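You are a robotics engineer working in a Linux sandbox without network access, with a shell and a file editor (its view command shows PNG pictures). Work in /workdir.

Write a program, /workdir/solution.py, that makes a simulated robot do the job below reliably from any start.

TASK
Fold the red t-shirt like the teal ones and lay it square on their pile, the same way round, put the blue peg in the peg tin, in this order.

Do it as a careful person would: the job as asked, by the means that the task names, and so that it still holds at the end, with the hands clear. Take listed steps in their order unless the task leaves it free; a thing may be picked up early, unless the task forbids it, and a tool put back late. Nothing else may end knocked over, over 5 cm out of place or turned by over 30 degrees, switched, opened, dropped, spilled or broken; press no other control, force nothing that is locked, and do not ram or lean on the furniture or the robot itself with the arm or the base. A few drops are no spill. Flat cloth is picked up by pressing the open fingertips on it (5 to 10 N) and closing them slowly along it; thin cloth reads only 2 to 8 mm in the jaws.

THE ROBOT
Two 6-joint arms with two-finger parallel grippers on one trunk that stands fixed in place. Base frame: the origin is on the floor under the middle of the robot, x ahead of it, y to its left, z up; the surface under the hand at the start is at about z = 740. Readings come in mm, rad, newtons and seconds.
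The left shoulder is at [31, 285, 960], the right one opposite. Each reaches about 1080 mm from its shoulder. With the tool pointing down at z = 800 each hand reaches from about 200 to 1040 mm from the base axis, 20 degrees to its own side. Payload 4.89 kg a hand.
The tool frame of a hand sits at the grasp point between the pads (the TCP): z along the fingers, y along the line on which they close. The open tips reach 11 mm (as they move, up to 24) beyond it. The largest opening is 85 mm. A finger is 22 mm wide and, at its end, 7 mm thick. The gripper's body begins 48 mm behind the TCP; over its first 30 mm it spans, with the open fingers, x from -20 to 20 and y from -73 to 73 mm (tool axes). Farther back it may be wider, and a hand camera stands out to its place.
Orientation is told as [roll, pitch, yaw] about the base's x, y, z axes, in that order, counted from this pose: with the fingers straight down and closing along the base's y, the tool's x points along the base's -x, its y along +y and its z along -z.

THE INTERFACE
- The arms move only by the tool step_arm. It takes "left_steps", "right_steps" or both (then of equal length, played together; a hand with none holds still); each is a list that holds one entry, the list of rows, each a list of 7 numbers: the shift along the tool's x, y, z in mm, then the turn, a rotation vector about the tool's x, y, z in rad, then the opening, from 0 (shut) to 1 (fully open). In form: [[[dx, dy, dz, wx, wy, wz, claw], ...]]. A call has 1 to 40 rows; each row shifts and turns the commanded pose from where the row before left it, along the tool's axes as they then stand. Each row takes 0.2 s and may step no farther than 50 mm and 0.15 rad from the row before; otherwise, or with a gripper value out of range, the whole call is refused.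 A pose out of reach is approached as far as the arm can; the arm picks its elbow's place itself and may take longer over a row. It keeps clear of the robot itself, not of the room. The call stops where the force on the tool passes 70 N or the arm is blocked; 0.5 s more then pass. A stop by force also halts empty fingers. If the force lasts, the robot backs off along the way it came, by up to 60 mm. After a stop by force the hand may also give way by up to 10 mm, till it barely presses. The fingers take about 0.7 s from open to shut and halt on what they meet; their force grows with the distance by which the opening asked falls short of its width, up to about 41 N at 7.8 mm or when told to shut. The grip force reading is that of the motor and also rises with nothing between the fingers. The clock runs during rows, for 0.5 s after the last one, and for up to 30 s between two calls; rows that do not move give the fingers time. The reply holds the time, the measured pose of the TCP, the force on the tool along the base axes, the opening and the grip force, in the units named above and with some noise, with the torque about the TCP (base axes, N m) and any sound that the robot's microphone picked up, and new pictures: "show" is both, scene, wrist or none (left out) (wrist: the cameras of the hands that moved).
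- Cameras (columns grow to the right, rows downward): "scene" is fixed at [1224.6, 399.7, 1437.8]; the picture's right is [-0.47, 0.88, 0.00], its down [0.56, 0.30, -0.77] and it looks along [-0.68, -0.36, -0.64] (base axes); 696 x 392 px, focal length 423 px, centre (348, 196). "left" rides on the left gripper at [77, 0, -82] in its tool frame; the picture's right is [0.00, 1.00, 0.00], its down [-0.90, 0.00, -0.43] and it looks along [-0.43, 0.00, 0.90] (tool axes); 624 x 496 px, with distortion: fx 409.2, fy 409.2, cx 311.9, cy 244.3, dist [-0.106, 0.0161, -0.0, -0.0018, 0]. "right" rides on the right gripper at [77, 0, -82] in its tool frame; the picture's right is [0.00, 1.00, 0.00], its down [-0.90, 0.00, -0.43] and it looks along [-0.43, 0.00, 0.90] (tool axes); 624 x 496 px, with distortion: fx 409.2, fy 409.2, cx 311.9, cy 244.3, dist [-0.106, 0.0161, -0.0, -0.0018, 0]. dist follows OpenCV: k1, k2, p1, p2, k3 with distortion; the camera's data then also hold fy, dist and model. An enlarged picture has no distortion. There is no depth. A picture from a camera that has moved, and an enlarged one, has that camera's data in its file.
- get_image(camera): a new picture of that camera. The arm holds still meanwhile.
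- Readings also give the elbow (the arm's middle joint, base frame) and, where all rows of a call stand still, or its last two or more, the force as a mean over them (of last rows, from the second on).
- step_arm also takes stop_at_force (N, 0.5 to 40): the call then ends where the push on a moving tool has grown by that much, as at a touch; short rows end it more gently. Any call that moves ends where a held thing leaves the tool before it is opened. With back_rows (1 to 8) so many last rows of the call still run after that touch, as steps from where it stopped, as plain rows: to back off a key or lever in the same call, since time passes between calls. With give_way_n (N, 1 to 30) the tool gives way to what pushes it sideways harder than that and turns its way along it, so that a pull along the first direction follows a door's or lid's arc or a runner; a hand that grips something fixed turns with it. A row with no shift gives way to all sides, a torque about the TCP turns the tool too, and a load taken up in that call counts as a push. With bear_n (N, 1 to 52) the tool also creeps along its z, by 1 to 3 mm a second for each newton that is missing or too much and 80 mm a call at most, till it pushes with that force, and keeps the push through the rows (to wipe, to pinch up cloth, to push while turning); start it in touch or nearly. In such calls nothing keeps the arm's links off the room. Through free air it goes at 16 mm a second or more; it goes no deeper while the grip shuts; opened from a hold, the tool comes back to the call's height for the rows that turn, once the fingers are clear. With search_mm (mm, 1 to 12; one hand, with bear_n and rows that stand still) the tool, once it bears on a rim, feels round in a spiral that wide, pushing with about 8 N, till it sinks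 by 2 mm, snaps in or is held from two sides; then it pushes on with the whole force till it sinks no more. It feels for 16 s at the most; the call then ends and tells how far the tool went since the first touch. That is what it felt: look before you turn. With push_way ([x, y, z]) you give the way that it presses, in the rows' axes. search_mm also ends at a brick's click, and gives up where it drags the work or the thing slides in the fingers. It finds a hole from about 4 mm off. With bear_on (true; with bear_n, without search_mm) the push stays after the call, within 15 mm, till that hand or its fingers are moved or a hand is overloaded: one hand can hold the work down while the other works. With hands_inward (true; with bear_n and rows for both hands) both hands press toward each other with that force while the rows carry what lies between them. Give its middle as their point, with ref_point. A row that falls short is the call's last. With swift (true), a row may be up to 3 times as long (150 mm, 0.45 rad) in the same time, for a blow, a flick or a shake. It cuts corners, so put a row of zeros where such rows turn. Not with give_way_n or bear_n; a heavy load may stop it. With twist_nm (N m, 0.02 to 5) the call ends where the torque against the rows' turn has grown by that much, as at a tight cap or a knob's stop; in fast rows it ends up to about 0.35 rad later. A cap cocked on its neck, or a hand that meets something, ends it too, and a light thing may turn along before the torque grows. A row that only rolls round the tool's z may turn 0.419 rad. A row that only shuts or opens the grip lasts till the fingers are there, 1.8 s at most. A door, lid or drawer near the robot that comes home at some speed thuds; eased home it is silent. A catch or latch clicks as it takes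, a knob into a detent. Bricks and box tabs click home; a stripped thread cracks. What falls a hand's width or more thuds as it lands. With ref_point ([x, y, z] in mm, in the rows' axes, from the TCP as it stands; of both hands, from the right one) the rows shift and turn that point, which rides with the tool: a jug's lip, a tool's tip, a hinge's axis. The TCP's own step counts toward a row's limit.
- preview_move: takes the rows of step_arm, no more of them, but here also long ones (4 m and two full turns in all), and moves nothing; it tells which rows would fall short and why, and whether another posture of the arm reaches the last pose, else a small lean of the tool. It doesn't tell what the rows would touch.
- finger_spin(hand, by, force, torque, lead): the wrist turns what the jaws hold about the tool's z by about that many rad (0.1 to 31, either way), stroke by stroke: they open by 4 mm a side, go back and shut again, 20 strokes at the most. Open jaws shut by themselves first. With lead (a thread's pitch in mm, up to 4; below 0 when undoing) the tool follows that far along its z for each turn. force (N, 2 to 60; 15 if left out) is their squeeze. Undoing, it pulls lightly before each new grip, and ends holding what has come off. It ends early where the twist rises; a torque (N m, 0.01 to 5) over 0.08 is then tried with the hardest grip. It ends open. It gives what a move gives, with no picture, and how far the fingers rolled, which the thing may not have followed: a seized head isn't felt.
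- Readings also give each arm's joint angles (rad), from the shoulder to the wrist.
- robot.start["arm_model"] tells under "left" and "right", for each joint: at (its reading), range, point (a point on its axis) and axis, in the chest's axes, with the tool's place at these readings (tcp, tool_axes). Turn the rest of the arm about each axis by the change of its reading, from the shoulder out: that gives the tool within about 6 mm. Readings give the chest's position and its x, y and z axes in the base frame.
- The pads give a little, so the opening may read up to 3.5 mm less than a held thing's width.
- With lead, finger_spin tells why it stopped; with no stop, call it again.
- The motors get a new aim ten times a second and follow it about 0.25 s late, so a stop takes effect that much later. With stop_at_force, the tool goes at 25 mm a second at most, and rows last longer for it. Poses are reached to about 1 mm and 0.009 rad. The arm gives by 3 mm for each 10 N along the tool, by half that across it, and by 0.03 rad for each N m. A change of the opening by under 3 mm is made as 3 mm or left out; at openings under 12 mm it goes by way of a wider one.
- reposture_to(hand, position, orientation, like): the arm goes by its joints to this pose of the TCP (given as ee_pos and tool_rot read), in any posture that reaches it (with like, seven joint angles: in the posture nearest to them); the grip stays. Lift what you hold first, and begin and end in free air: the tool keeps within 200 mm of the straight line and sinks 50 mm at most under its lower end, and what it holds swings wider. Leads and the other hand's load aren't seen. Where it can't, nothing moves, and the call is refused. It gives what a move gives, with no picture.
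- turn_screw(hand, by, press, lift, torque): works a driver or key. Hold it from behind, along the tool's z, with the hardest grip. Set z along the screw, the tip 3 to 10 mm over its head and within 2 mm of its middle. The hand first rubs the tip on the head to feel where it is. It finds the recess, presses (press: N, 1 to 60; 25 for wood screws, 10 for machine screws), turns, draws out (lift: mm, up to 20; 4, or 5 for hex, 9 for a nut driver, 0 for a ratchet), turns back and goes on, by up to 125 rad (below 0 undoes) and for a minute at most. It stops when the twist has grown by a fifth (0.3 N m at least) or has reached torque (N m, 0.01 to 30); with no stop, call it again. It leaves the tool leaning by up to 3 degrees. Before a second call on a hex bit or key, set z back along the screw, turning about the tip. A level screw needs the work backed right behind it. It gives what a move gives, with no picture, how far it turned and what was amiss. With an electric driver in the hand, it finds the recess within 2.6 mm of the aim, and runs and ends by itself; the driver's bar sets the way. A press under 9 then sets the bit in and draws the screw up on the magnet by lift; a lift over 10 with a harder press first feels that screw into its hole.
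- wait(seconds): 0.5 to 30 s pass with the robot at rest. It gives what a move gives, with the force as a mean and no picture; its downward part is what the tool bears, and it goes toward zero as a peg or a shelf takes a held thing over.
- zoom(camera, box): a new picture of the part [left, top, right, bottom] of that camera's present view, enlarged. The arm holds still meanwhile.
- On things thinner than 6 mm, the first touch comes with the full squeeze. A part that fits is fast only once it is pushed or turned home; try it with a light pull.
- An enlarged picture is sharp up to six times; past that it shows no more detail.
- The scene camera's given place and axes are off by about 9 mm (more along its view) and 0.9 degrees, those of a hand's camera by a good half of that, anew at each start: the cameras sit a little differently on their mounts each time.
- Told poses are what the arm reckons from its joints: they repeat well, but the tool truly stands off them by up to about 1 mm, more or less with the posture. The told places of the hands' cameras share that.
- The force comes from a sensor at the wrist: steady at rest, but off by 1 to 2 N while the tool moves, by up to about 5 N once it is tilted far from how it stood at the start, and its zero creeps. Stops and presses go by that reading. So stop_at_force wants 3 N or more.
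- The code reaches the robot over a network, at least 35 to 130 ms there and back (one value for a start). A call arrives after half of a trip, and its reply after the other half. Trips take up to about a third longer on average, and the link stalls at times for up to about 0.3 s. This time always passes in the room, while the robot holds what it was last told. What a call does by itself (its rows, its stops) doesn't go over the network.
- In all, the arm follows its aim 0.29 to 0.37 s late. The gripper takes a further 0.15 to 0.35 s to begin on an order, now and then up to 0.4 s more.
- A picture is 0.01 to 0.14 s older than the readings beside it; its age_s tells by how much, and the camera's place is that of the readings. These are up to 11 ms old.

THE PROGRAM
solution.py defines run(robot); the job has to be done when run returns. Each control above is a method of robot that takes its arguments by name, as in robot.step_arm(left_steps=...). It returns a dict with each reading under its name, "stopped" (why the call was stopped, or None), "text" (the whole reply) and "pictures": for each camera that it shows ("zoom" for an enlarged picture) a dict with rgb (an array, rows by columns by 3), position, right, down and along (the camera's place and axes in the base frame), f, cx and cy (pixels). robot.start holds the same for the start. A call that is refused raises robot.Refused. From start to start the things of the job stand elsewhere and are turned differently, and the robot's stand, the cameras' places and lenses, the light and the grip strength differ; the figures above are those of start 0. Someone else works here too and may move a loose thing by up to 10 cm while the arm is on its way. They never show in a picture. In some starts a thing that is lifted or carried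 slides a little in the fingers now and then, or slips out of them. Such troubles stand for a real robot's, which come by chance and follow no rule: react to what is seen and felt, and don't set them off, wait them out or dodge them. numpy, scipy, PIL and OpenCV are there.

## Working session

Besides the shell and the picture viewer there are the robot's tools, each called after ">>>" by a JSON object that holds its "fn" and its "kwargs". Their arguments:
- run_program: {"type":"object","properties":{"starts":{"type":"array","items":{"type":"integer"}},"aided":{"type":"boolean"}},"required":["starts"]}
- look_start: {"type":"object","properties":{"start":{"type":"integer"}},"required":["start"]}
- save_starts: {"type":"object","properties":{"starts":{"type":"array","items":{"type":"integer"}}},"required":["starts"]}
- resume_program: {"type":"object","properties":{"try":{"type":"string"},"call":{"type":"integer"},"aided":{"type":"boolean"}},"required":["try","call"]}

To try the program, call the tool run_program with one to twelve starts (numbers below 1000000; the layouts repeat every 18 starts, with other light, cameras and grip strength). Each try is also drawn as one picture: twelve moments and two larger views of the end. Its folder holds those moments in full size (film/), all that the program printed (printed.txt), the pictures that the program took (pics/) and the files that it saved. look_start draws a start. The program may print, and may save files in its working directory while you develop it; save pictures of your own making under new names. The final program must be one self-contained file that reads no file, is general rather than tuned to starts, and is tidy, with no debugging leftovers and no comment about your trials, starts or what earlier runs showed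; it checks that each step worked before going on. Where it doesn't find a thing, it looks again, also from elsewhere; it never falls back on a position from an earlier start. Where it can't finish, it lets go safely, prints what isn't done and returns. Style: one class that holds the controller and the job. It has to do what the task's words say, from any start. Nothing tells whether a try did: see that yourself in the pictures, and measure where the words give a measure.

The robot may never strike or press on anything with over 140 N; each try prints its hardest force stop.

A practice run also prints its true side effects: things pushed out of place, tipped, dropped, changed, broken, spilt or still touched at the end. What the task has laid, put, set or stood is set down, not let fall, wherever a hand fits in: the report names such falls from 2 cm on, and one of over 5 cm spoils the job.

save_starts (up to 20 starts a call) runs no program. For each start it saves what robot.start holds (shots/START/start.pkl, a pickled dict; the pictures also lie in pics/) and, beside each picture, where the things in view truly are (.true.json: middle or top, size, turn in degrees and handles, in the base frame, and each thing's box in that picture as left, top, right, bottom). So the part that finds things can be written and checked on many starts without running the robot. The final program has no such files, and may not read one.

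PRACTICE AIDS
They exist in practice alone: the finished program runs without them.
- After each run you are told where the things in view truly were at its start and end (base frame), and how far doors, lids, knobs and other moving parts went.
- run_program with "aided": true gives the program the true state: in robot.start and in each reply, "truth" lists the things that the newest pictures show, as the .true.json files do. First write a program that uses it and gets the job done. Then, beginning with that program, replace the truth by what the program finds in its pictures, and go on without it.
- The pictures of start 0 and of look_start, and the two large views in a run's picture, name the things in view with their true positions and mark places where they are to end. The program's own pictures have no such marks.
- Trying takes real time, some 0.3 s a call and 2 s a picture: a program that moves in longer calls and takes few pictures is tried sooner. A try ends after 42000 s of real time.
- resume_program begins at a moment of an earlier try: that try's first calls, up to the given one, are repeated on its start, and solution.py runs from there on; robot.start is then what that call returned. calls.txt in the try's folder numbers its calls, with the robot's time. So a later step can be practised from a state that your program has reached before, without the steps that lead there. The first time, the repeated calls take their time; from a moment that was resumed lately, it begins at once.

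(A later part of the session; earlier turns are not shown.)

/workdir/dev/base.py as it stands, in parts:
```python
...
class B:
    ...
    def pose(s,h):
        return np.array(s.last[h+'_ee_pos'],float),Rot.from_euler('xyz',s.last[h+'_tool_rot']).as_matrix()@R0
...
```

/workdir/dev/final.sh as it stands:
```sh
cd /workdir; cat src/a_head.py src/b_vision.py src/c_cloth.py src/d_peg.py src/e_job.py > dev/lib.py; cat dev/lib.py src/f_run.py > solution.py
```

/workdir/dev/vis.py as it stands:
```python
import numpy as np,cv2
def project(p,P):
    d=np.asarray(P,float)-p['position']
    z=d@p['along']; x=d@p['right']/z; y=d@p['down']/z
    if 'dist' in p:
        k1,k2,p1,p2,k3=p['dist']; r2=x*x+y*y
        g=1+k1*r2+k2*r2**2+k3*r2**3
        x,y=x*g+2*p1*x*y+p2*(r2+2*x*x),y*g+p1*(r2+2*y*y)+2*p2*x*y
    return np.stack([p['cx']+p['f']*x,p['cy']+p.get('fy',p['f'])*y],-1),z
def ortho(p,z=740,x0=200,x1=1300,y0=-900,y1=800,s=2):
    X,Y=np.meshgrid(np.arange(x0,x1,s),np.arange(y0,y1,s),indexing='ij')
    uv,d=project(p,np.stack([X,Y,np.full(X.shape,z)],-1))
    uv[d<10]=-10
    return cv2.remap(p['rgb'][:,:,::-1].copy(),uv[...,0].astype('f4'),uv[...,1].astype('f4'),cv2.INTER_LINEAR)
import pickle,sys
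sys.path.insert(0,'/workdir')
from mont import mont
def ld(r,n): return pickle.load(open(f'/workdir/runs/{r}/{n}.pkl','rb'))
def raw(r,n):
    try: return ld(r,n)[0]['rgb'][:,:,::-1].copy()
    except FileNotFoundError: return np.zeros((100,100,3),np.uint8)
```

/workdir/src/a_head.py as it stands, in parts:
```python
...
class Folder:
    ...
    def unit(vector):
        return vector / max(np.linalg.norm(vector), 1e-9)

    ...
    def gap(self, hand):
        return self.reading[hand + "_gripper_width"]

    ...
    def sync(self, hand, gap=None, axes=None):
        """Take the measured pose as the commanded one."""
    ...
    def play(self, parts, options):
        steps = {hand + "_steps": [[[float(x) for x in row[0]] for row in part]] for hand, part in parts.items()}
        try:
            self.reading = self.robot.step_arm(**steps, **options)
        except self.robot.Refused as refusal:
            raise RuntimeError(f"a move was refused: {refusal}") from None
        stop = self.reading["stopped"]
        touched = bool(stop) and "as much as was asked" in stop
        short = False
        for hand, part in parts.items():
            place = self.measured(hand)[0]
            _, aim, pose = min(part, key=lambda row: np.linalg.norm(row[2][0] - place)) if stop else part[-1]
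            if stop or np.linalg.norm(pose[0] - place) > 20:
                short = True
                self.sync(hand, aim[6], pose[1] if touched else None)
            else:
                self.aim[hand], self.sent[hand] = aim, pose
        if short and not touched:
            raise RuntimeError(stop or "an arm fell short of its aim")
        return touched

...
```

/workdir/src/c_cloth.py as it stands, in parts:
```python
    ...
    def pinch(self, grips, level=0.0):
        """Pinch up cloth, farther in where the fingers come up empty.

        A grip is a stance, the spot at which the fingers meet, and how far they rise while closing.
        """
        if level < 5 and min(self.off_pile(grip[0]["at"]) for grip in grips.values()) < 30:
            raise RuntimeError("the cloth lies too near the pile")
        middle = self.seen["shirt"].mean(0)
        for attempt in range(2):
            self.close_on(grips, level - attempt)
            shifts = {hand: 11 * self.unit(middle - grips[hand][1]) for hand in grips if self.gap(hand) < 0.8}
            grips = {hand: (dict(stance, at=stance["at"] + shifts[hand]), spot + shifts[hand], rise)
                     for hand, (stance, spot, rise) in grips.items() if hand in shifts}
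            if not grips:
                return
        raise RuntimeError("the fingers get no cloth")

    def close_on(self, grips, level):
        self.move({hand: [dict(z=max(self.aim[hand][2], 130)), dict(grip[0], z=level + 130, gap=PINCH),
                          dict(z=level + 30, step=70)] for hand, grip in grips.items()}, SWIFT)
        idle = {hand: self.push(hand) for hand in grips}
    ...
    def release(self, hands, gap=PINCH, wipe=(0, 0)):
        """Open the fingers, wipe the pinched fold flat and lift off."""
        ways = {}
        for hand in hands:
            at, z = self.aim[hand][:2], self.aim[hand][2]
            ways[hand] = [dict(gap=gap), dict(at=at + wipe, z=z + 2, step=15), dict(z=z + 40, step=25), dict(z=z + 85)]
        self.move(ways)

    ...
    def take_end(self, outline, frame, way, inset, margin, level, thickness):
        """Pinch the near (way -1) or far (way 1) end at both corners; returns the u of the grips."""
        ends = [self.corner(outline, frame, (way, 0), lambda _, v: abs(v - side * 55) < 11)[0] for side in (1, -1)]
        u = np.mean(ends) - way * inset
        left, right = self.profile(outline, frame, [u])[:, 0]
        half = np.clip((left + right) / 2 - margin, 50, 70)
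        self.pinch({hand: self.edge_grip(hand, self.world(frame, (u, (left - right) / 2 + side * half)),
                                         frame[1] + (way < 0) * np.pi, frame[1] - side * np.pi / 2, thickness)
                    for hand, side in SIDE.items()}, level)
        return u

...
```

```bash
cd /workdir; cat src/b_vision.py src/d_peg.py src/e_job.py src/f_run.py
```

```text
    # ------------------------------------------------------------------ vision

    def camera(self, hand, pose):
        offset, view = self.mount[hand]
        return pose[0] + pose[1] @ offset, pose[1] @ view

    def to_plane(self, hand, pose, pixels, height):
        """Where the rays through these pixels meet the level plane at a height over the table."""
        place, view = self.camera(hand, pose)
        rays = cv2.undistortPoints(np.float64(pixels).reshape(-1, 1, 2), *self.lens[hand]).reshape(-1, 2)
        rays = np.column_stack([rays, np.ones(len(rays))]) @ view.T
        return place[:2] + rays[:, :2] * ((self.table + height - place[2]) / np.minimum(rays[:, 2:], -0.05))

    def to_pixels(self, hand, pose, points, height):
        place, view = self.camera(hand, pose)
        points = (np.column_stack([points, np.full(len(points), self.table + height)]) - place) @ view
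        return cv2.projectPoints(points, np.zeros(3), np.zeros(3), *self.lens[hand])[0].reshape(-1, 2)

    @staticmethod
    def in_view(pixels, margin):
        """Which pixels lie in the part of a hand's picture that its open fingers leave free."""
        col, row = pixels.T
        inside = (abs(col - 312) < 312 - margin) & (row > margin) & (row < 496 - margin)
        return inside & ((row < 292 - margin) | (abs(col - 312) < 110 - margin))

    def snap(self, hand):
        """A picture of a hand's camera as masks; colours are taken relative to the wood in it."""
        rgb = self.robot.get_image(camera=hand)["pictures"][hand]["rgb"]
        tone = np.log(cv2.GaussianBlur(rgb.astype(np.float32), (0, 0), 1) + 4)
        rg, gb = tone[..., 0] - tone[..., 1], tone[..., 1] - tone[..., 2]
        wood = (rg > 0.08) & (rg < 0.4) & (gb > 0.23) & (gb < 0.55)
        if wood.sum() > 500:
            rg, gb = rg - np.median(rg[wood]), gb - np.median(gb[wood])
        else:
            rg, gb = rg - 0.22, gb - 0.35
        return dict(hand=hand, pose=self.measured(hand),
                    red=(rg > 0.26) & (gb < 0),
                    teal=(rg < -0.5) & (gb > -0.6),
                    blue=(gb < -0.55) & (rg < 0.1),
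                    pale=(rg + gb < -0.15) & (rg > -0.4) & (rg < 0.1) & (gb > -0.55),
                    wood=rg + gb > -0.19)

    def blobs(self, shot, colour, height):
        """Outlines on the table of a colour's patches, each with whether it is wholly in view."""
        mask = cv2.morphologyEx(shot[colour].astype(np.uint8), cv2.MORPH_OPEN, np.ones((3, 3), np.uint8))
        if colour == "pale":
            mask = cv2.morphologyEx(mask, cv2.MORPH_OPEN, cv2.getStructuringElement(cv2.MORPH_ELLIPSE, (11, 11)))
        else:
            mask = cv2.morphologyEx(mask, cv2.MORPH_CLOSE, np.ones((5, 5), np.uint8))
        found = []
        for contour in cv2.findContours(mask, cv2.RETR_EXTERNAL, cv2.CHAIN_APPROX_NONE)[0]:
            if len(contour) > 30:
                pixels = contour.reshape(-1, 2)
                outline = self.to_plane(shot["hand"], shot["pose"], pixels, height)
                if self.on_table(outline.mean(0), -10):
                    found.append((outline, bool(self.in_view(pixels, 2).all())))
        return sorted(found, key=lambda blob: -self.area(blob[0]))

    def on_table(self, points, margin):
        return self.table_margin(points) > margin

    def table_margin(self, points):
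        """How far points lie within the table's near and side edges and the arms' range."""
        x, y = points[..., 0], points[..., 1]
        return np.minimum.reduce([x - self.edges.get("near", 200), 1150 - x,
                                  self.edges.get(LEFT, 900) - y, y - self.edges.get(RIGHT, -1100)])

    def view_aim(self, hand, spot, height, yaw, back=0.0):
        """The aim from which the camera sees a spot, from above it or drawn back toward the shoulder."""
        out = self.angle(spot - self.base[hand][:2])
        tilt = 0.22 * self.along(yaw + np.pi / 2) + np.arctan2(back, height) * self.along(out - np.pi / 2)
        aim = np.array([0, 0, 0, yaw, *tilt, OPEN])
        place = self.camera(hand, self.plain_pose(aim))[0]
        aim[:3] = np.append(spot - back * self.along(out), self.table + height) - place
        return aim

    @staticmethod
    def way_to(aim):
        return dict(at=aim[:2], z=aim[2], yaw=aim[3], tilt=aim[4:6], gap=aim[6])

    def reachable_view(self, hand, spot, height, yaw):
        for back in range(0, 600, 30):
            aim = self.view_aim(hand, spot, height, yaw, back)
            if self.stretch(hand, *self.plain_pose(aim)) <= ARM:
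                break
        return aim, back

    def best_view(self, hand, region, lowest, level):
        """An aim from which a region is wholly in view, as near and as upright as may be."""
        spot = (region.min(0) + region.max(0)) / 2
        heading = self.heading(hand, spot)
        region = cv2.convexHull(region.astype(np.float32)).reshape(-1, 2)
        best = None
        for yaw in heading + np.linspace(-2.7, 2.7, 13):
            for height in range(lowest, 600, 70):
                aim, back = self.reachable_view(hand, spot, height, yaw)
                seen = self.in_view(self.to_pixels(hand, self.plain_pose(aim), region, level), 18)
                cost = height / 3 + back + 25 * abs(yaw - self.aim[hand][3]) + 1000 * (1 - seen.mean())
                if best is None or cost < best[0]:
                    best = cost, aim
                if seen.all():
                    break
        return best[1]

    def look(self, hand, region, lowest, level=0.0):
        """Take a picture of a region of the table, with the other hand out of the way."""
        aim = self.best_view(hand, region, lowest, level)
        self.make_way(hand, np.vstack([region, aim[:2]]))
        self.move({hand: self.rise(hand, 120) + [self.way_to(aim)]}, SWIFT)
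        self.shot = self.snap(hand)
        return self.shot

    def make_way(self, hand, points):
        """Take the other hand well to its own side of the points at which a hand is to work."""
        other = RIGHT if hand == LEFT else LEFT
        side = SIDE[other]
        limit = (side * np.array(points)[:, 1]).max()
        if side * self.aim[other][1] < limit + 270:
            rest = dict(at=(480, side * max(limit + 350, 300)), z=250, yaw=-side * np.pi / 2, tilt=(0, 0))
            self.move({other: self.rise(other, 120) + [rest]}, SWIFT)

    def pick_out(self, shot, thing):
        """The outline of a thing in a picture and whether it is whole, or None."""
        colour, level, least, most = {"shirt": ("red", 4, 3000, 250000),
                                      "pile": ("teal", self.pile_top - 12, 8000, 90000),
                                      "peg": ("blue", 20, 400, 2600),
                                      "tin": ("pale", 32, 4000, 12500)}[thing]
        for outline, whole in self.blobs(shot, colour, level):
            if not least < self.area(outline) < most:
                continue
            if thing in ("peg", "tin"):
                frame, length, width = self.box(outline)
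                if self.pile is not None and (abs(self.local(self.pile, frame[0])) < self.pile_size / 2).all():
                    continue
                if not (45 < length < 95 and width < 45 if thing == "peg" else whole and length < 135 and width > 55):
                    continue
            return outline, whole
        return None

    def find(self, hand, thing, region, lowest):
        """The outline of a thing: looked for where it is expected, round there, then everywhere."""
        level = self.pile_top if thing == "pile" else 0
        centre = (region.min(0) + region.max(0)) / 2
        places = [region, self.square(centre, 200)]
        places += [self.square(np.array([x, SIDE[hand] * y]), 190) for y in (50, 350, 620) for x in (500, 800)]
        for place in places:
            for _ in range(3):
                found = self.pick_out(self.look(hand, place, lowest, level), thing)
                if found is None:
                    break
                outline, whole = found
                if whole:
                    return outline
                place = outline.mean(0) + 1.25 * (outline - outline.mean(0))
        raise RuntimeError(f"the {thing} isn't to be seen")

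    def see_shirt(self, region, level=4.0):
        """The shirt's outline at a height, pieced together from as many pictures as it takes."""
        corner = np.array([0, -1300])
        red, blue, seen = np.zeros((3, 2400, 1500), np.uint8)
        border = [(4, 4), (620, 4), (620, 288), (418, 288), (418, 492), (206, 492), (206, 288), (4, 288), (4, 4)]
        border = np.vstack([np.linspace(a, b, 12) for a, b in zip(border, border[1:])])
        region = region + 22 * np.sign(region - region.mean(0))
        elsewhere = [np.array([x, y]) for y in (350, 50, 620, -300, -650) for x in (500, 800)]
        for _ in range(14):
            hand = LEFT if region[:, 1].mean() > (-200 if level < 20 else 100) else RIGHT
            shot = self.look(hand, region, 380, level)
            cv2.fillPoly(seen, [np.int32(self.to_plane(hand, shot["pose"], border, level).round() - corner)], 1)
            for colour, chart in (("red", red), ("blue", blue)):
                for outline, _ in self.blobs(shot, colour, level):
                    cv2.fillPoly(chart, [np.int32(outline.round() - corner)], 1)
            contours = cv2.findContours(red, cv2.RETR_EXTERNAL, cv2.CHAIN_APPROX_NONE)[0]
            cells = max(contours, key=cv2.contourArea).reshape(-1, 2) if contours else None
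            if cells is None or self.area(cells) < 3000:
                if not elsewhere:
                    break
                region = self.square(elsewhere.pop(0), 190)
                continue
            unsure = cells[cv2.erode(seen, np.ones((7, 7), np.uint8))[cells[:, 1], cells[:, 0]] == 0]
            if not len(unsure):
                self.face_up = np.count_nonzero(blue & cv2.fillPoly(red, [cells], 1)) > 250  # the print is on the front
                self.seen["shirt"] = (cells + corner).astype(float)
                return self.seen["shirt"]
            region = np.vstack([self.square(point, 70) for point in unsure[::10] + corner])
        raise RuntimeError("the shirt isn't to be seen")

    # ------------------------------------------------------------------ survey

    def rim(self, shot):
        """Pixels on the border of the table top."""
        mask = cv2.morphologyEx(np.uint8(shot["wood"] | shot["red"]), cv2.MORPH_OPEN, np.ones((5, 5), np.uint8))
        contours = cv2.findContours(mask, cv2.RETR_EXTERNAL, cv2.CHAIN_APPROX_NONE)[0]
        if not contours:
            return np.zeros((0, 2))
        pixels = max(contours, key=cv2.contourArea).reshape(-1, 2)
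        return pixels[self.in_view(pixels, 4)][::3]

    def find_edges(self, shot):
        """The table's near edge and its edge on this hand's side, as far as a picture shows them."""
        hand, pixels = shot["hand"], self.rim(shot)
        if len(pixels) < 20:
            return
        points = self.to_plane(hand, shot["pose"], pixels, 0)
        for name, values, sign in (("near", points[:, 0], -1), (hand, points[:, 1], SIDE[hand])):
            support = (abs(values[:, None] - values) < 6).sum(1)
            outermost = sign * values > (sign * values).max() - 25
            if name not in self.edges and support[outermost].max() > 25:
                self.edges[name] = float(np.median(values[outermost & (support > 25)]))

    def calibrate(self, hand, shots):
        """Fit the camera's true seat on the hand, so that the table's edges agree in all pictures."""
        offset, view = self.mount[hand]
        lines = np.array([self.edges["near"], self.edges[hand]])
        samples = []
        for shot in shots:
            pixels = self.rim(shot)
            if len(pixels) and self.on_table(self.camera(hand, shot["pose"])[0][:2], 15):
                miss = abs(self.to_plane(hand, shot["pose"], pixels, 0) - lines)
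                for edge in (0, 1):
                    keep = (miss[:, edge] < 35) & (miss[:, 1 - edge] > 50)
                    if keep.sum() > 10:
                        samples.append((shot["pose"], pixels[keep], edge))

        def errors(x):
            self.mount[hand] = offset + x[:3], self.turn(x[3:6]) @ view
            parts = [x[:3] / 4, x[3:6] / 0.007, x[6:] / [50, 50, 0.01]]
            for pose, pixels, edge in samples:
                miss = self.local((lines + x[6:8], x[8]), self.to_plane(hand, pose, pixels, 0))[:, edge]
                parts.append(miss / (1 + miss ** 2) ** 0.25 * 5 / np.sqrt(len(miss)))
            return np.concatenate(parts)

        fit = least_squares(errors, np.zeros(9), x_scale=[1, 1, 1, .002, .002, .002, 1, 1, .002]).x
        errors(fit)
        self.edges["near"], self.edges[hand] = lines + fit[6:8]

    def survey(self):
        """Find the table, set the cameras right on its edges and note where the things lie."""
        shots = {hand: [] for hand in SIDE}

        def take(views):
            self.move({hand: [self.way_to(self.reachable_view(hand, *view)[0])] for hand, view in views.items()}, SWIFT)
            for hand in views:
                shots[hand].append(self.snap(hand))

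        for x, y in ((800, 330), (470, 400), (400, 700), (330, 150)):
            views = {hand: (np.array([x, side * y - 60.0]), 600, 0.0) for hand, side in SIDE.items()
                     if x > 450 or hand not in self.edges or ("near" not in self.edges and hand == LEFT)}
            if views:
                take(views)
            for hand in views if x < 700 else ():
                self.find_edges(shots[hand][-1])
        if len(self.edges) < 3:
            raise RuntimeError("the table's edges aren't to be seen")
        for inset, height, yaw in ((45, 480, 1.6), (200, 330, 0.0), (120, 400, -1.6)):
            spots = {hand: np.array([max(self.edges["near"] + inset, 420), self.edges[hand] - side * inset])
                     for hand, side in SIDE.items()}
            take({hand: (spot, height, self.heading(hand, spot) + SIDE[hand] * yaw) for hand, spot in spots.items()})
        spot = np.array([max(self.edges["near"] + 120, 430), self.edges[LEFT] - 150])
        self.move({LEFT: [dict(at=spot, z=150, yaw=0, tilt=(0, 0), gap=PINCH), dict(z=15, step=60)]}, SWIFT)
        rise = self.touch(LEFT, -20)
        self.table += rise
        for hand in SIDE:
            self.aim[hand][2] -= rise
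        self.move({LEFT: [dict(z=120)]}, SWIFT)
        for hand in SIDE:
            self.calibrate(hand, shots[hand])
        for thing in ("shirt", "pile", "peg", "tin"):
            found = [blob for hand in SIDE for shot in shots[hand] if (blob := self.pick_out(shot, thing))]
            self.seen[thing] = (max(found, key=lambda blob: (blob[1], self.area(blob[0])))[0] if found
                                else self.square(np.array([650.0, 0.0]), 200))

    def find_pile(self):
        """Measure the pile; its frame's u points to the collars."""
        outline = self.find(RIGHT, "pile", self.seen["pile"], 380)
        (centre, angle), length, width = self.box(outline)
        u, v = self.local((centre, angle), outline).T
        reach = [np.median(abs(u[(sign * u > length / 4) & (abs(v) < width / 8)])) for sign in (1, -1)]
        self.pile = centre, angle if reach[0] < reach[1] else self.wrap(angle + np.pi)
        self.pile_size = np.array([length, width])
        self.seen["pile"] = outline

    def feel_pile(self):
        """Touch the pile lightly for its height."""
        over = dict(at=self.pile[0], z=150, tilt=(0, 0), gap=PINCH)
        self.move({RIGHT: [over, dict(z=self.pile_top + 30, step=60)]}, SWIFT)
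        self.pile_top = self.touch(RIGHT, 5)

    # --------------------------------------------------------------------- peg

    def locate(self, thing):
        """Frame of the peg or the tin, seen from right above it."""
        outline = self.seen[thing]
        for _ in range(3):
            centre = outline.mean(0)
            outline = self.find(RIGHT, thing, self.square(centre, 65), 280)
            if np.linalg.norm(outline.mean(0) - centre) < 30:
                break
        self.seen[thing] = outline
        return self.middle(outline, thing)

    def middle(self, outline, thing):
        frame = self.box(outline)[0]
        if thing == "peg":
            moments = cv2.moments(cv2.convexHull(outline.astype(np.float32)))
            frame = frame[0], np.arctan2(2 * moments["mu11"], moments["mu20"] - moments["mu02"]) / 2
            points = self.local(frame, outline)
            frame = self.world(frame, (points.min(0) + points.max(0)) / 2), frame[1]
        return frame

    def peg_in_tin(self):
        """Whether a picture from above shows the peg within the tin's rim."""
        tin = self.locate("tin")
        found = self.pick_out(self.snap(RIGHT), "peg")
        if found is None:
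            return False
        self.seen["peg"] = found[0]
        return self.depth(self.seen["tin"], found[0].mean(0)) > 12 and np.linalg.norm(found[0].mean(0) - tin[0]) < 35

    def hover(self, thing, frame):
        """Bring the fingers across a thing, looking at it on the way in case it has been moved."""
        for _ in range(4):
            stance = self.stance(RIGHT, frame[0], frame[1] + np.pi / 2)
            gap = OPEN if thing == "peg" else 0
            over = dict(stance, at=frame[0] + 30 * self.along(stance["yaw"]), z=130, gap=gap)
            self.move({RIGHT: self.rise(RIGHT, 110) + [over]}, SWIFT if thing == "peg" else 70)
            shot = self.snap(RIGHT)
            found = self.pick_out(shot, thing)
            if found is None or np.linalg.norm(self.middle(found[0], thing)[0] - frame[0]) < 18:
                return stance, found is not None
            frame = self.middle(found[0], thing)
        raise RuntimeError(f"the {thing} doesn't stay in place")

    def check_peg(self):
        if not 5 < self.gap(RIGHT) < 28:
            raise RuntimeError("the peg isn't in the fingers")

    def take_peg(self, shift):
        """Grip the peg across its length, a shift from its middle, and lift it."""
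        stance, seen = self.hover("peg", self.locate("peg"))
        if not seen:
            raise RuntimeError("the peg is no longer where it was seen")
        stance["at"] = stance["at"] + shift * self.along(stance["yaw"])
        self.move({RIGHT: [dict(stance, z=75, gap=36), dict(z=40, step=25)]})
        floor = self.touch(RIGHT, 1)
        if floor > 20:
            raise RuntimeError("a finger doesn't get down beside the peg")
        self.move({RIGHT: [dict(z=floor + 2.5), dict(gap=0)]})
        self.move({RIGHT: [dict(z=floor + 20, step=12), dict(z=120)]})
        self.check_peg()

    def stow_peg(self, shift):
        """Set the peg down in the tin and see that it lies there."""
        tin = self.locate("tin")
        self.take_peg(shift)
        stance, _ = self.hover("tin", tin)
        stance["at"] = stance["at"] + shift * self.along(stance["yaw"])
        self.move({RIGHT: [dict(stance, z=75), dict(z=45, step=20)]})
        floor = self.touch(RIGHT, 3)
        self.check_peg()
        self.move({RIGHT: [dict(z=floor + 1), dict(gap=30), dict(z=floor + 30, step=15), dict(z=130)]})
        if not self.peg_in_tin():
            raise RuntimeError("the peg isn't in the tin")

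    # --------------------------------------------------------------------- job

    def on_pile(self, outline):
        return self.off_pile(self.box(outline)[0][0]) == 0

    def next_step(self, region):
        """Look at the shirt and take the step that its shape calls for; returns where it is to be looked for next."""
        raised = self.on_pile(region)
        outline = self.see_shirt(region, self.pile_top + 20 if raised else 4)
        if self.on_pile(outline) != raised:
            return outline
        if raised:
            return self.square_up(outline)
        return self.spread(outline) if self.frame is None else self.fold(outline)

    def fold_shirt(self):
        """Spread the shirt, fold it and lay it on the pile; each look checks the step before it."""
        self.survey()
        self.find_pile()
        self.feel_pile()
        self.find_pile()
        self.place = self.plan_place()
        region, setbacks = self.seen["shirt"], 0
        for _ in range(45):
            try:
                region = self.next_step(region)
            except RuntimeError as trouble:
                setbacks += 1
                if setbacks > 8:
                    raise
                print(f"Looking at the shirt again: {trouble}.")
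                self.let_go()
                self.note("setback")
                region = self.seen["shirt"]
            if region is None:
                return
        raise RuntimeError("it doesn't come into shape")

    def put_peg_away(self):
        """Put the peg in the tin, with another grip where one doesn't do."""
        for shift in (0, 0, 0, 18, -18):
            try:
                return self.stow_peg(shift)
            except RuntimeError as trouble:
                print(f"Looking for the peg again: {trouble}.")
                self.let_go()
        if not self.peg_in_tin():
            raise RuntimeError("the peg doesn't get into the tin")

    def run(self):
        """Do the parts of the job in their order and end with the hands clear, also where one can't be done."""
        parts = [("folding the red t-shirt onto the pile", self.fold_shirt),
                 ("putting the blue peg in the tin", self.put_peg_away)]
        try:
            while parts:
                parts[0][1]()
                parts.pop(0)
        except Exception as trouble:
            print(f"Not done: {' and '.join(name for name, _ in parts)} ({trouble}).")
        self.let_go()


def run(robot):
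    Folder(robot).run()
```

```bash
cd /workdir; cat dev/fin.py; cat dev/dry.py | head -120; ls runs | tail -30
```

```text
"""Top views of the pile at the end of unaided runs, from the program's own pictures."""
import sys,glob,json,os,numpy as np,cv2
sys.path.insert(0,'/workdir/dev')
from vis import project
PILE={0:(533,-210,-83),1:(633,-461,-92),2:(562,-36,-95),3:(614,-49,-96),4:(452,-105,-86),5:(522,-65,-87),6:(470,27,-90),7:(428,-181,-91),8:(464,-168,-85),11:(616,-116,-97),16:(663,-13,-94),17:(629,-165,-91)}
for k in (9,10,12,13,14,15):
    t=json.load(open(glob.glob(f'/workdir/shots/{k}/**/*scene*.true.json',recursive=True)[0]))
    t=t if isinstance(t,list) else t.get('things',t)
    c=max((x for x in t if 'teal' in x['name']),key=lambda x:x['centre'][2]); PILE[k]=(*c['centre'][:2],c['yaw'])
def load(f):
    j=json.load(open(f[:-4]+'.json')); j={k:(np.array(v) if isinstance(v,list) else v) for k,v in j.items()}; j['bgr']=cv2.imread(f); return j
def top(p,pile,z,s=0.8,h=165):
    a=np.radians(pile[2]+90); U,V=np.meshgrid(np.arange(h,-h,-s),np.arange(h,-h,-s),indexing='ij')
    P=np.stack([pile[0]+U*np.cos(a)-V*np.sin(a),pile[1]+U*np.sin(a)+V*np.cos(a),np.full(U.shape,z)],-1)
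    uv,d=project(p,P); uv[d<10]=-10
    return cv2.remap(p['bgr'],uv[...,0].astype('f4'),uv[...,1].astype('f4'),cv2.INTER_CUBIC)
def red(im):
    t=np.log(cv2.GaussianBlur(im.astype('f4'),(0,0),1)+4); rg,gb=t[...,2]-t[...,1],t[...,1]-t[...,0]; return (rg>0.45)&(gb<0.36)&(rg-gb>0.35)
def teal(im):
    t=np.log(cv2.GaussianBlur(im.astype('f4'),(0,0),1)+4); return ((t[...,2]-t[...,1])<-0.3)
def outline(m,s=0.8,h=165):
    c=max(cv2.findContours(cv2.morphologyEx(m.astype('u1'),cv2.MORPH_OPEN,np.ones((3,3))),cv2.RETR_EXTERNAL,cv2.CHAIN_APPROX_NONE)[0],key=cv2.contourArea).reshape(-1,2)
    return c,h-c[:,1]*s,h-c[:,0]*s
def pick(d,pile,fn,z):
    out=[]
    for f in sorted(glob.glob(d+'/pics/*_right.png')+glob.glob(d+'/pics/*_left.png')):
        p=load(f)
        if np.linalg.norm(p['position'][:2]-pile[:2])>70: continue
        im=top(p,pile,z); m=fn(im)
        if m.sum()*0.64>22000 and (im.sum(2)>0)[40:-40,60:-60].mean()>0.995: out.append((f,im,m))
    return out
if __name__=='__main__':
    tiles=[]
    for d in sorted(glob.glob(f'/workdir/runs/{sys.argv[1]}*')):
        k=int(d.split('start')[1].split('_')[0]); pile=PILE[k%18]
        R,T=pick(d,pile,red,803),pick(d,pile,teal,782)
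        if not R or not T: print(k,'none',len(R),len(T)); continue
        f,im,m=R[-1]; c,u,v=outline(m); ct,ut,vt=outline(T[-1][2])
        w=[np.ptp(v[abs(u-x)<3]) for x in np.arange(u.min()+20,u.max()-15,10)]
        txt=f'{k} {np.ptp(u):.0f}x{np.ptp(v):.0f} teal {np.ptp(ut):.0f}x{np.ptp(vt):.0f}'
        print(txt,f'edges: near {u.min()-ut.min():+.0f} far {u.max()-ut.max():+.0f} right {v.min()-vt.min():+.0f} left {v.max()-vt.max():+.0f}','median width %.0f'%np.median(w),len(R),os.path.basename(f))
        im=cv2.convertScaleAbs(im,alpha=1.15)
        cv2.polylines(im,[ct],True,(255,255,0),1)
        cv2.putText(im,txt,(4,16),0,0.5,(255,255,255),1); tiles.append(im)
    while len(tiles)%4: tiles.append(tiles[0]*0)
    cv2.imwrite('/workdir/fin.png',np.vstack([np.hstack(tiles[i:i+4]) for i in range(0,len(tiles),4)]))
"""Dry run of the final file with made-up outlines."""
import sys,functools,traceback,numpy as np
sys.path.insert(0,'/workdir/dev'); sys.path.insert(0,'/workdir')
import fake, solution as S
F=S.Folder
steps=[]
def tagged(name):
    fn=getattr(F,name)
    def w(f,*a,**k):
        try: r=fn(f,*a,**k)
        except RuntimeError: raise
        except Exception: traceback.print_exc(); raise
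        f.robot.tag={'swing':'swing','hang_out':'hang-out','lay_by_hem':'lay-by-hem','fold_corner':'fold-corner','fold_sleeve':'fold-sleeve','fold_in_half':'fold-in-half','lay_on_pile':'pile','tuck_in':'tucked','shake_out':'heap','stow_peg':'peg'}[name]
        steps.append(name); return r
    setattr(F,name,w)
for n in 'swing hang_out lay_by_hem fold_corner fold_sleeve fold_in_half lay_on_pile tuck_in shake_out stow_peg'.split(): tagged(n)
stow=F.stow_peg
for k in sys.argv[1:]:
    fk=fake.Fake(int(k)); fk.tag='heap'; fake.patch(fk); F.stow_peg=stow; steps.clear()
    see=F.see_shirt; state={'n':0}
    def see2(f,region,level=4):
        o=see(f,region,level)
        if f.robot.tag=='pile':
            state['n']+=1
            if state['n']==1: o=fake.dense(f.oblong(f.pile,-112,112,95)+[30,0])
            if state['n']==2: o=fake.dense(f.oblong(f.pile,-112,112,105))
            if state['n']==3: o=fake.dense(f.oblong(f.pile,-112,112,95))
        if f.robot.tag=='tucked' and state['n']==2: o=fake.dense(f.oblong(f.pile,-152,152,95))
        f.seen['shirt']=o; return o
    F.see_shirt=see2
    def locate(f,thing):
        c=np.array([600.,-450]) if thing=='peg' else np.array([700.,-550])
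        f.look('right',f.square(c,65),280); f.seen[thing]=fake.dense(f.square(c,45 if thing=='tin' else 10)); return c,0.3
    F.locate=locate
    F.pick_out=lambda f,shot,thing:(fake.dense(f.oblong((np.array([600.,-450]) if thing=='peg' and f.aim['right'][2]<140 else np.array([700.,-550]),0.3),-35,35,8)),True)
    F.check_peg=lambda f:None
    t0=F._t=getattr(F,'_t',F.touch)
    F.touch=lambda f,h,l:(t0(f,h,l),70 if f.off_pile(f.aim[h][:2])==0 else l+2)[1]
    S.run(fk); f=fk.f
    print(k,round(fk.st['t']),steps,{k:np.round(v,2).tolist() for k,v in fk.worst.items() if v[0]>802 or v[2]>2.9 or v[3]<295})
016_start186
016_start187
016_start188
016_start191
016_start196
016_start197
017_start0
017_start10
017_start12
017_start13
017_start14
017_start15
017_start2
017_start4
017_start5
017_start7
017_start8
017_start9
018_start0
018_start1
018_start10
018_start12
018_start13
018_start14
018_start2
018_start4
018_start5
018_start7
018_start8
018_start9
```

```bash
cd /workdir; cp -r src src_bak018
python - <<'E'
import re
p='src/c_cloth.py'; s=open(p).read()
old=s[s.index("        middle = self.seen[\"shirt\"].mean(0)\n        for attempt"):s.index("        raise RuntimeError(\"the fingers get no cloth\")")]
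new='''        for attempt in range(2):
            self.close_on(grips, level - attempt)
            empty = [hand for hand in grips if self.gap(hand) < 0.8]
            if not empty:
                return
            self.release(grips)
            for hand in empty:
                stance, spot, rise = grips[hand]
                inward = self.seen["shirt"].mean(0) - spot if np.allclose(spot, stance["at"]) else spot - stance["at"]
                shift = 11 * self.unit(inward)
                grips[hand] = dict(stance, at=stance["at"] + shift), spot + shift, rise
'''
s=s.replace(old,new)
s=s.replace("half = np.clip((left + right) / 2 - margin, 50, 70)","half = np.clip((left + right) / 2 - margin, 54, 70)")
open(p,'w').write(s)
p='src/a_head.py'; s=open(p).read()
old='''            if stop or np.linalg.norm(pose[0] - place) > 20:
                short = True
                self.sync(hand, aim[6], pose[1] if touched else None)
            else:
'''
new='''            miss = np.linalg.norm(pose[0] - place)
            if stop or miss > 20:
                short = True
                self.sync(hand, aim[6], pose[1] if touched else None)
            elif miss > 6 and aim[2] > 110 and aim[6] > 30:  # empty and in free air, so the reading is the better one
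                self.sync(hand, aim[6])
            else:
'''
assert old in s
s=s.replace(old,new); open(p,'w').write(s)
E
diff -r src_bak018 src; sh dev/final.sh; awk 'length>120' solution.py; python -m pyflakes solution.py 2>&1 | head; python dev/dry.py 1 6 11 16 2>&1 | tail -20
```

```text
diff -r src_bak018/a_head.py src/a_head.py
258c258,259
<             if stop or np.linalg.norm(pose[0] - place) > 20:
---
>             miss = np.linalg.norm(pose[0] - place)
>             if stop or miss > 20:
260a262,263
>             elif miss > 6 and aim[2] > 110 and aim[6] > 30:  # empty and in free air, so the reading is the better one
>                 self.sync(hand, aim[6])
diff -r src_bak018/c_cloth.py src/c_cloth.py
11d10
<         middle = self.seen["shirt"].mean(0)
14,17c13,14
<             shifts = {hand: 11 * self.unit(middle - grips[hand][1]) for hand in grips if self.gap(hand) < 0.8}
<             grips = {hand: (dict(stance, at=stance["at"] + shifts[hand]), spot + shifts[hand], rise)
<                      for hand, (stance, spot, rise) in grips.items() if hand in shifts}
<             if not grips:
---
>             empty = [hand for hand in grips if self.gap(hand) < 0.8]
>             if not empty:
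18a16,21
>             self.release(grips)
>             for hand in empty:
>                 stance, spot, rise = grips[hand]
>                 inward = self.seen["shirt"].mean(0) - spot if np.allclose(spot, stance["at"]) else spot - stance["at"]
>                 shift = 11 * self.unit(inward)
>                 grips[hand] = dict(stance, at=stance["at"] + shift), spot + shift, rise
366c369
<         half = np.clip((left + right) / 2 - margin, 50, 70)
---
>         half = np.clip((left + right) / 2 - margin, 54, 70)
python3.13: No module named pyflakes
Looking for the peg again: a finger doesn't get down beside the peg.
Looking for the peg again: a finger doesn't get down beside the peg.
Looking for the peg again: a finger doesn't get down beside the peg.
Looking for the peg again: a finger doesn't get down beside the peg.
Looking for the peg again: a finger doesn't get down beside the peg.
1 385 ['swing', 'hang_out', 'lay_by_hem', 'fold_corner', 'fold_corner', 'fold_sleeve', 'fold_sleeve', 'fold_in_half', 'lay_on_pile', 'lay_on_pile', 'tuck_in', 'shake_out', 'swing', 'hang_out', 'lay_by_hem', 'fold_corner', 'fold_corner', 'fold_sleeve', 'fold_sleeve', 'fold_in_half', 'lay_on_pile'] {('fold-in-half', 'l'): [812.97, 1.22, 1.18, 584.96], ('pile', 'l'): [808.57, 1.23, 1.6, 526.27]}
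6 315 ['swing', 'hang_out', 'lay_by_hem', 'fold_corner', 'fold_corner', 'fold_sleeve', 'fold_sleeve', 'fold_in_half', 'lay_on_pile', 'lay_on_pile', 'tuck_in', 'shake_out', 'swing', 'hang_out', 'lay_by_hem', 'fold_corner', 'fold_corner', 'fold_sleeve', 'fold_sleeve', 'fold_in_half', 'lay_on_pile', 'stow_peg'] {}
11 318 ['swing', 'hang_out', 'lay_by_hem', 'fold_corner', 'fold_corner', 'fold_sleeve', 'fold_sleeve', 'fold_in_half', 'lay_on_pile', 'lay_on_pile', 'tuck_in', 'shake_out', 'swing', 'hang_out', 'lay_by_hem', 'fold_corner', 'fold_corner', 'fold_sleeve', 'fold_sleeve', 'fold_in_half', 'lay_on_pile', 'stow_peg'] {}
16 318 ['swing', 'hang_out', 'lay_by_hem', 'fold_corner', 'fold_corner', 'fold_sleeve', 'fold_sleeve', 'fold_in_half', 'lay_on_pile', 'lay_on_pile', 'tuck_in', 'shake_out', 'swing', 'hang_out', 'lay_by_hem', 'fold_corner', 'fold_corner', 'fold_sleeve', 'fold_sleeve', 'fold_in_half', 'lay_on_pile', 'stow_peg'] {}
```

```bash
cd /workdir; cp solution.py solution_019.py
```

```text
(no output)
```

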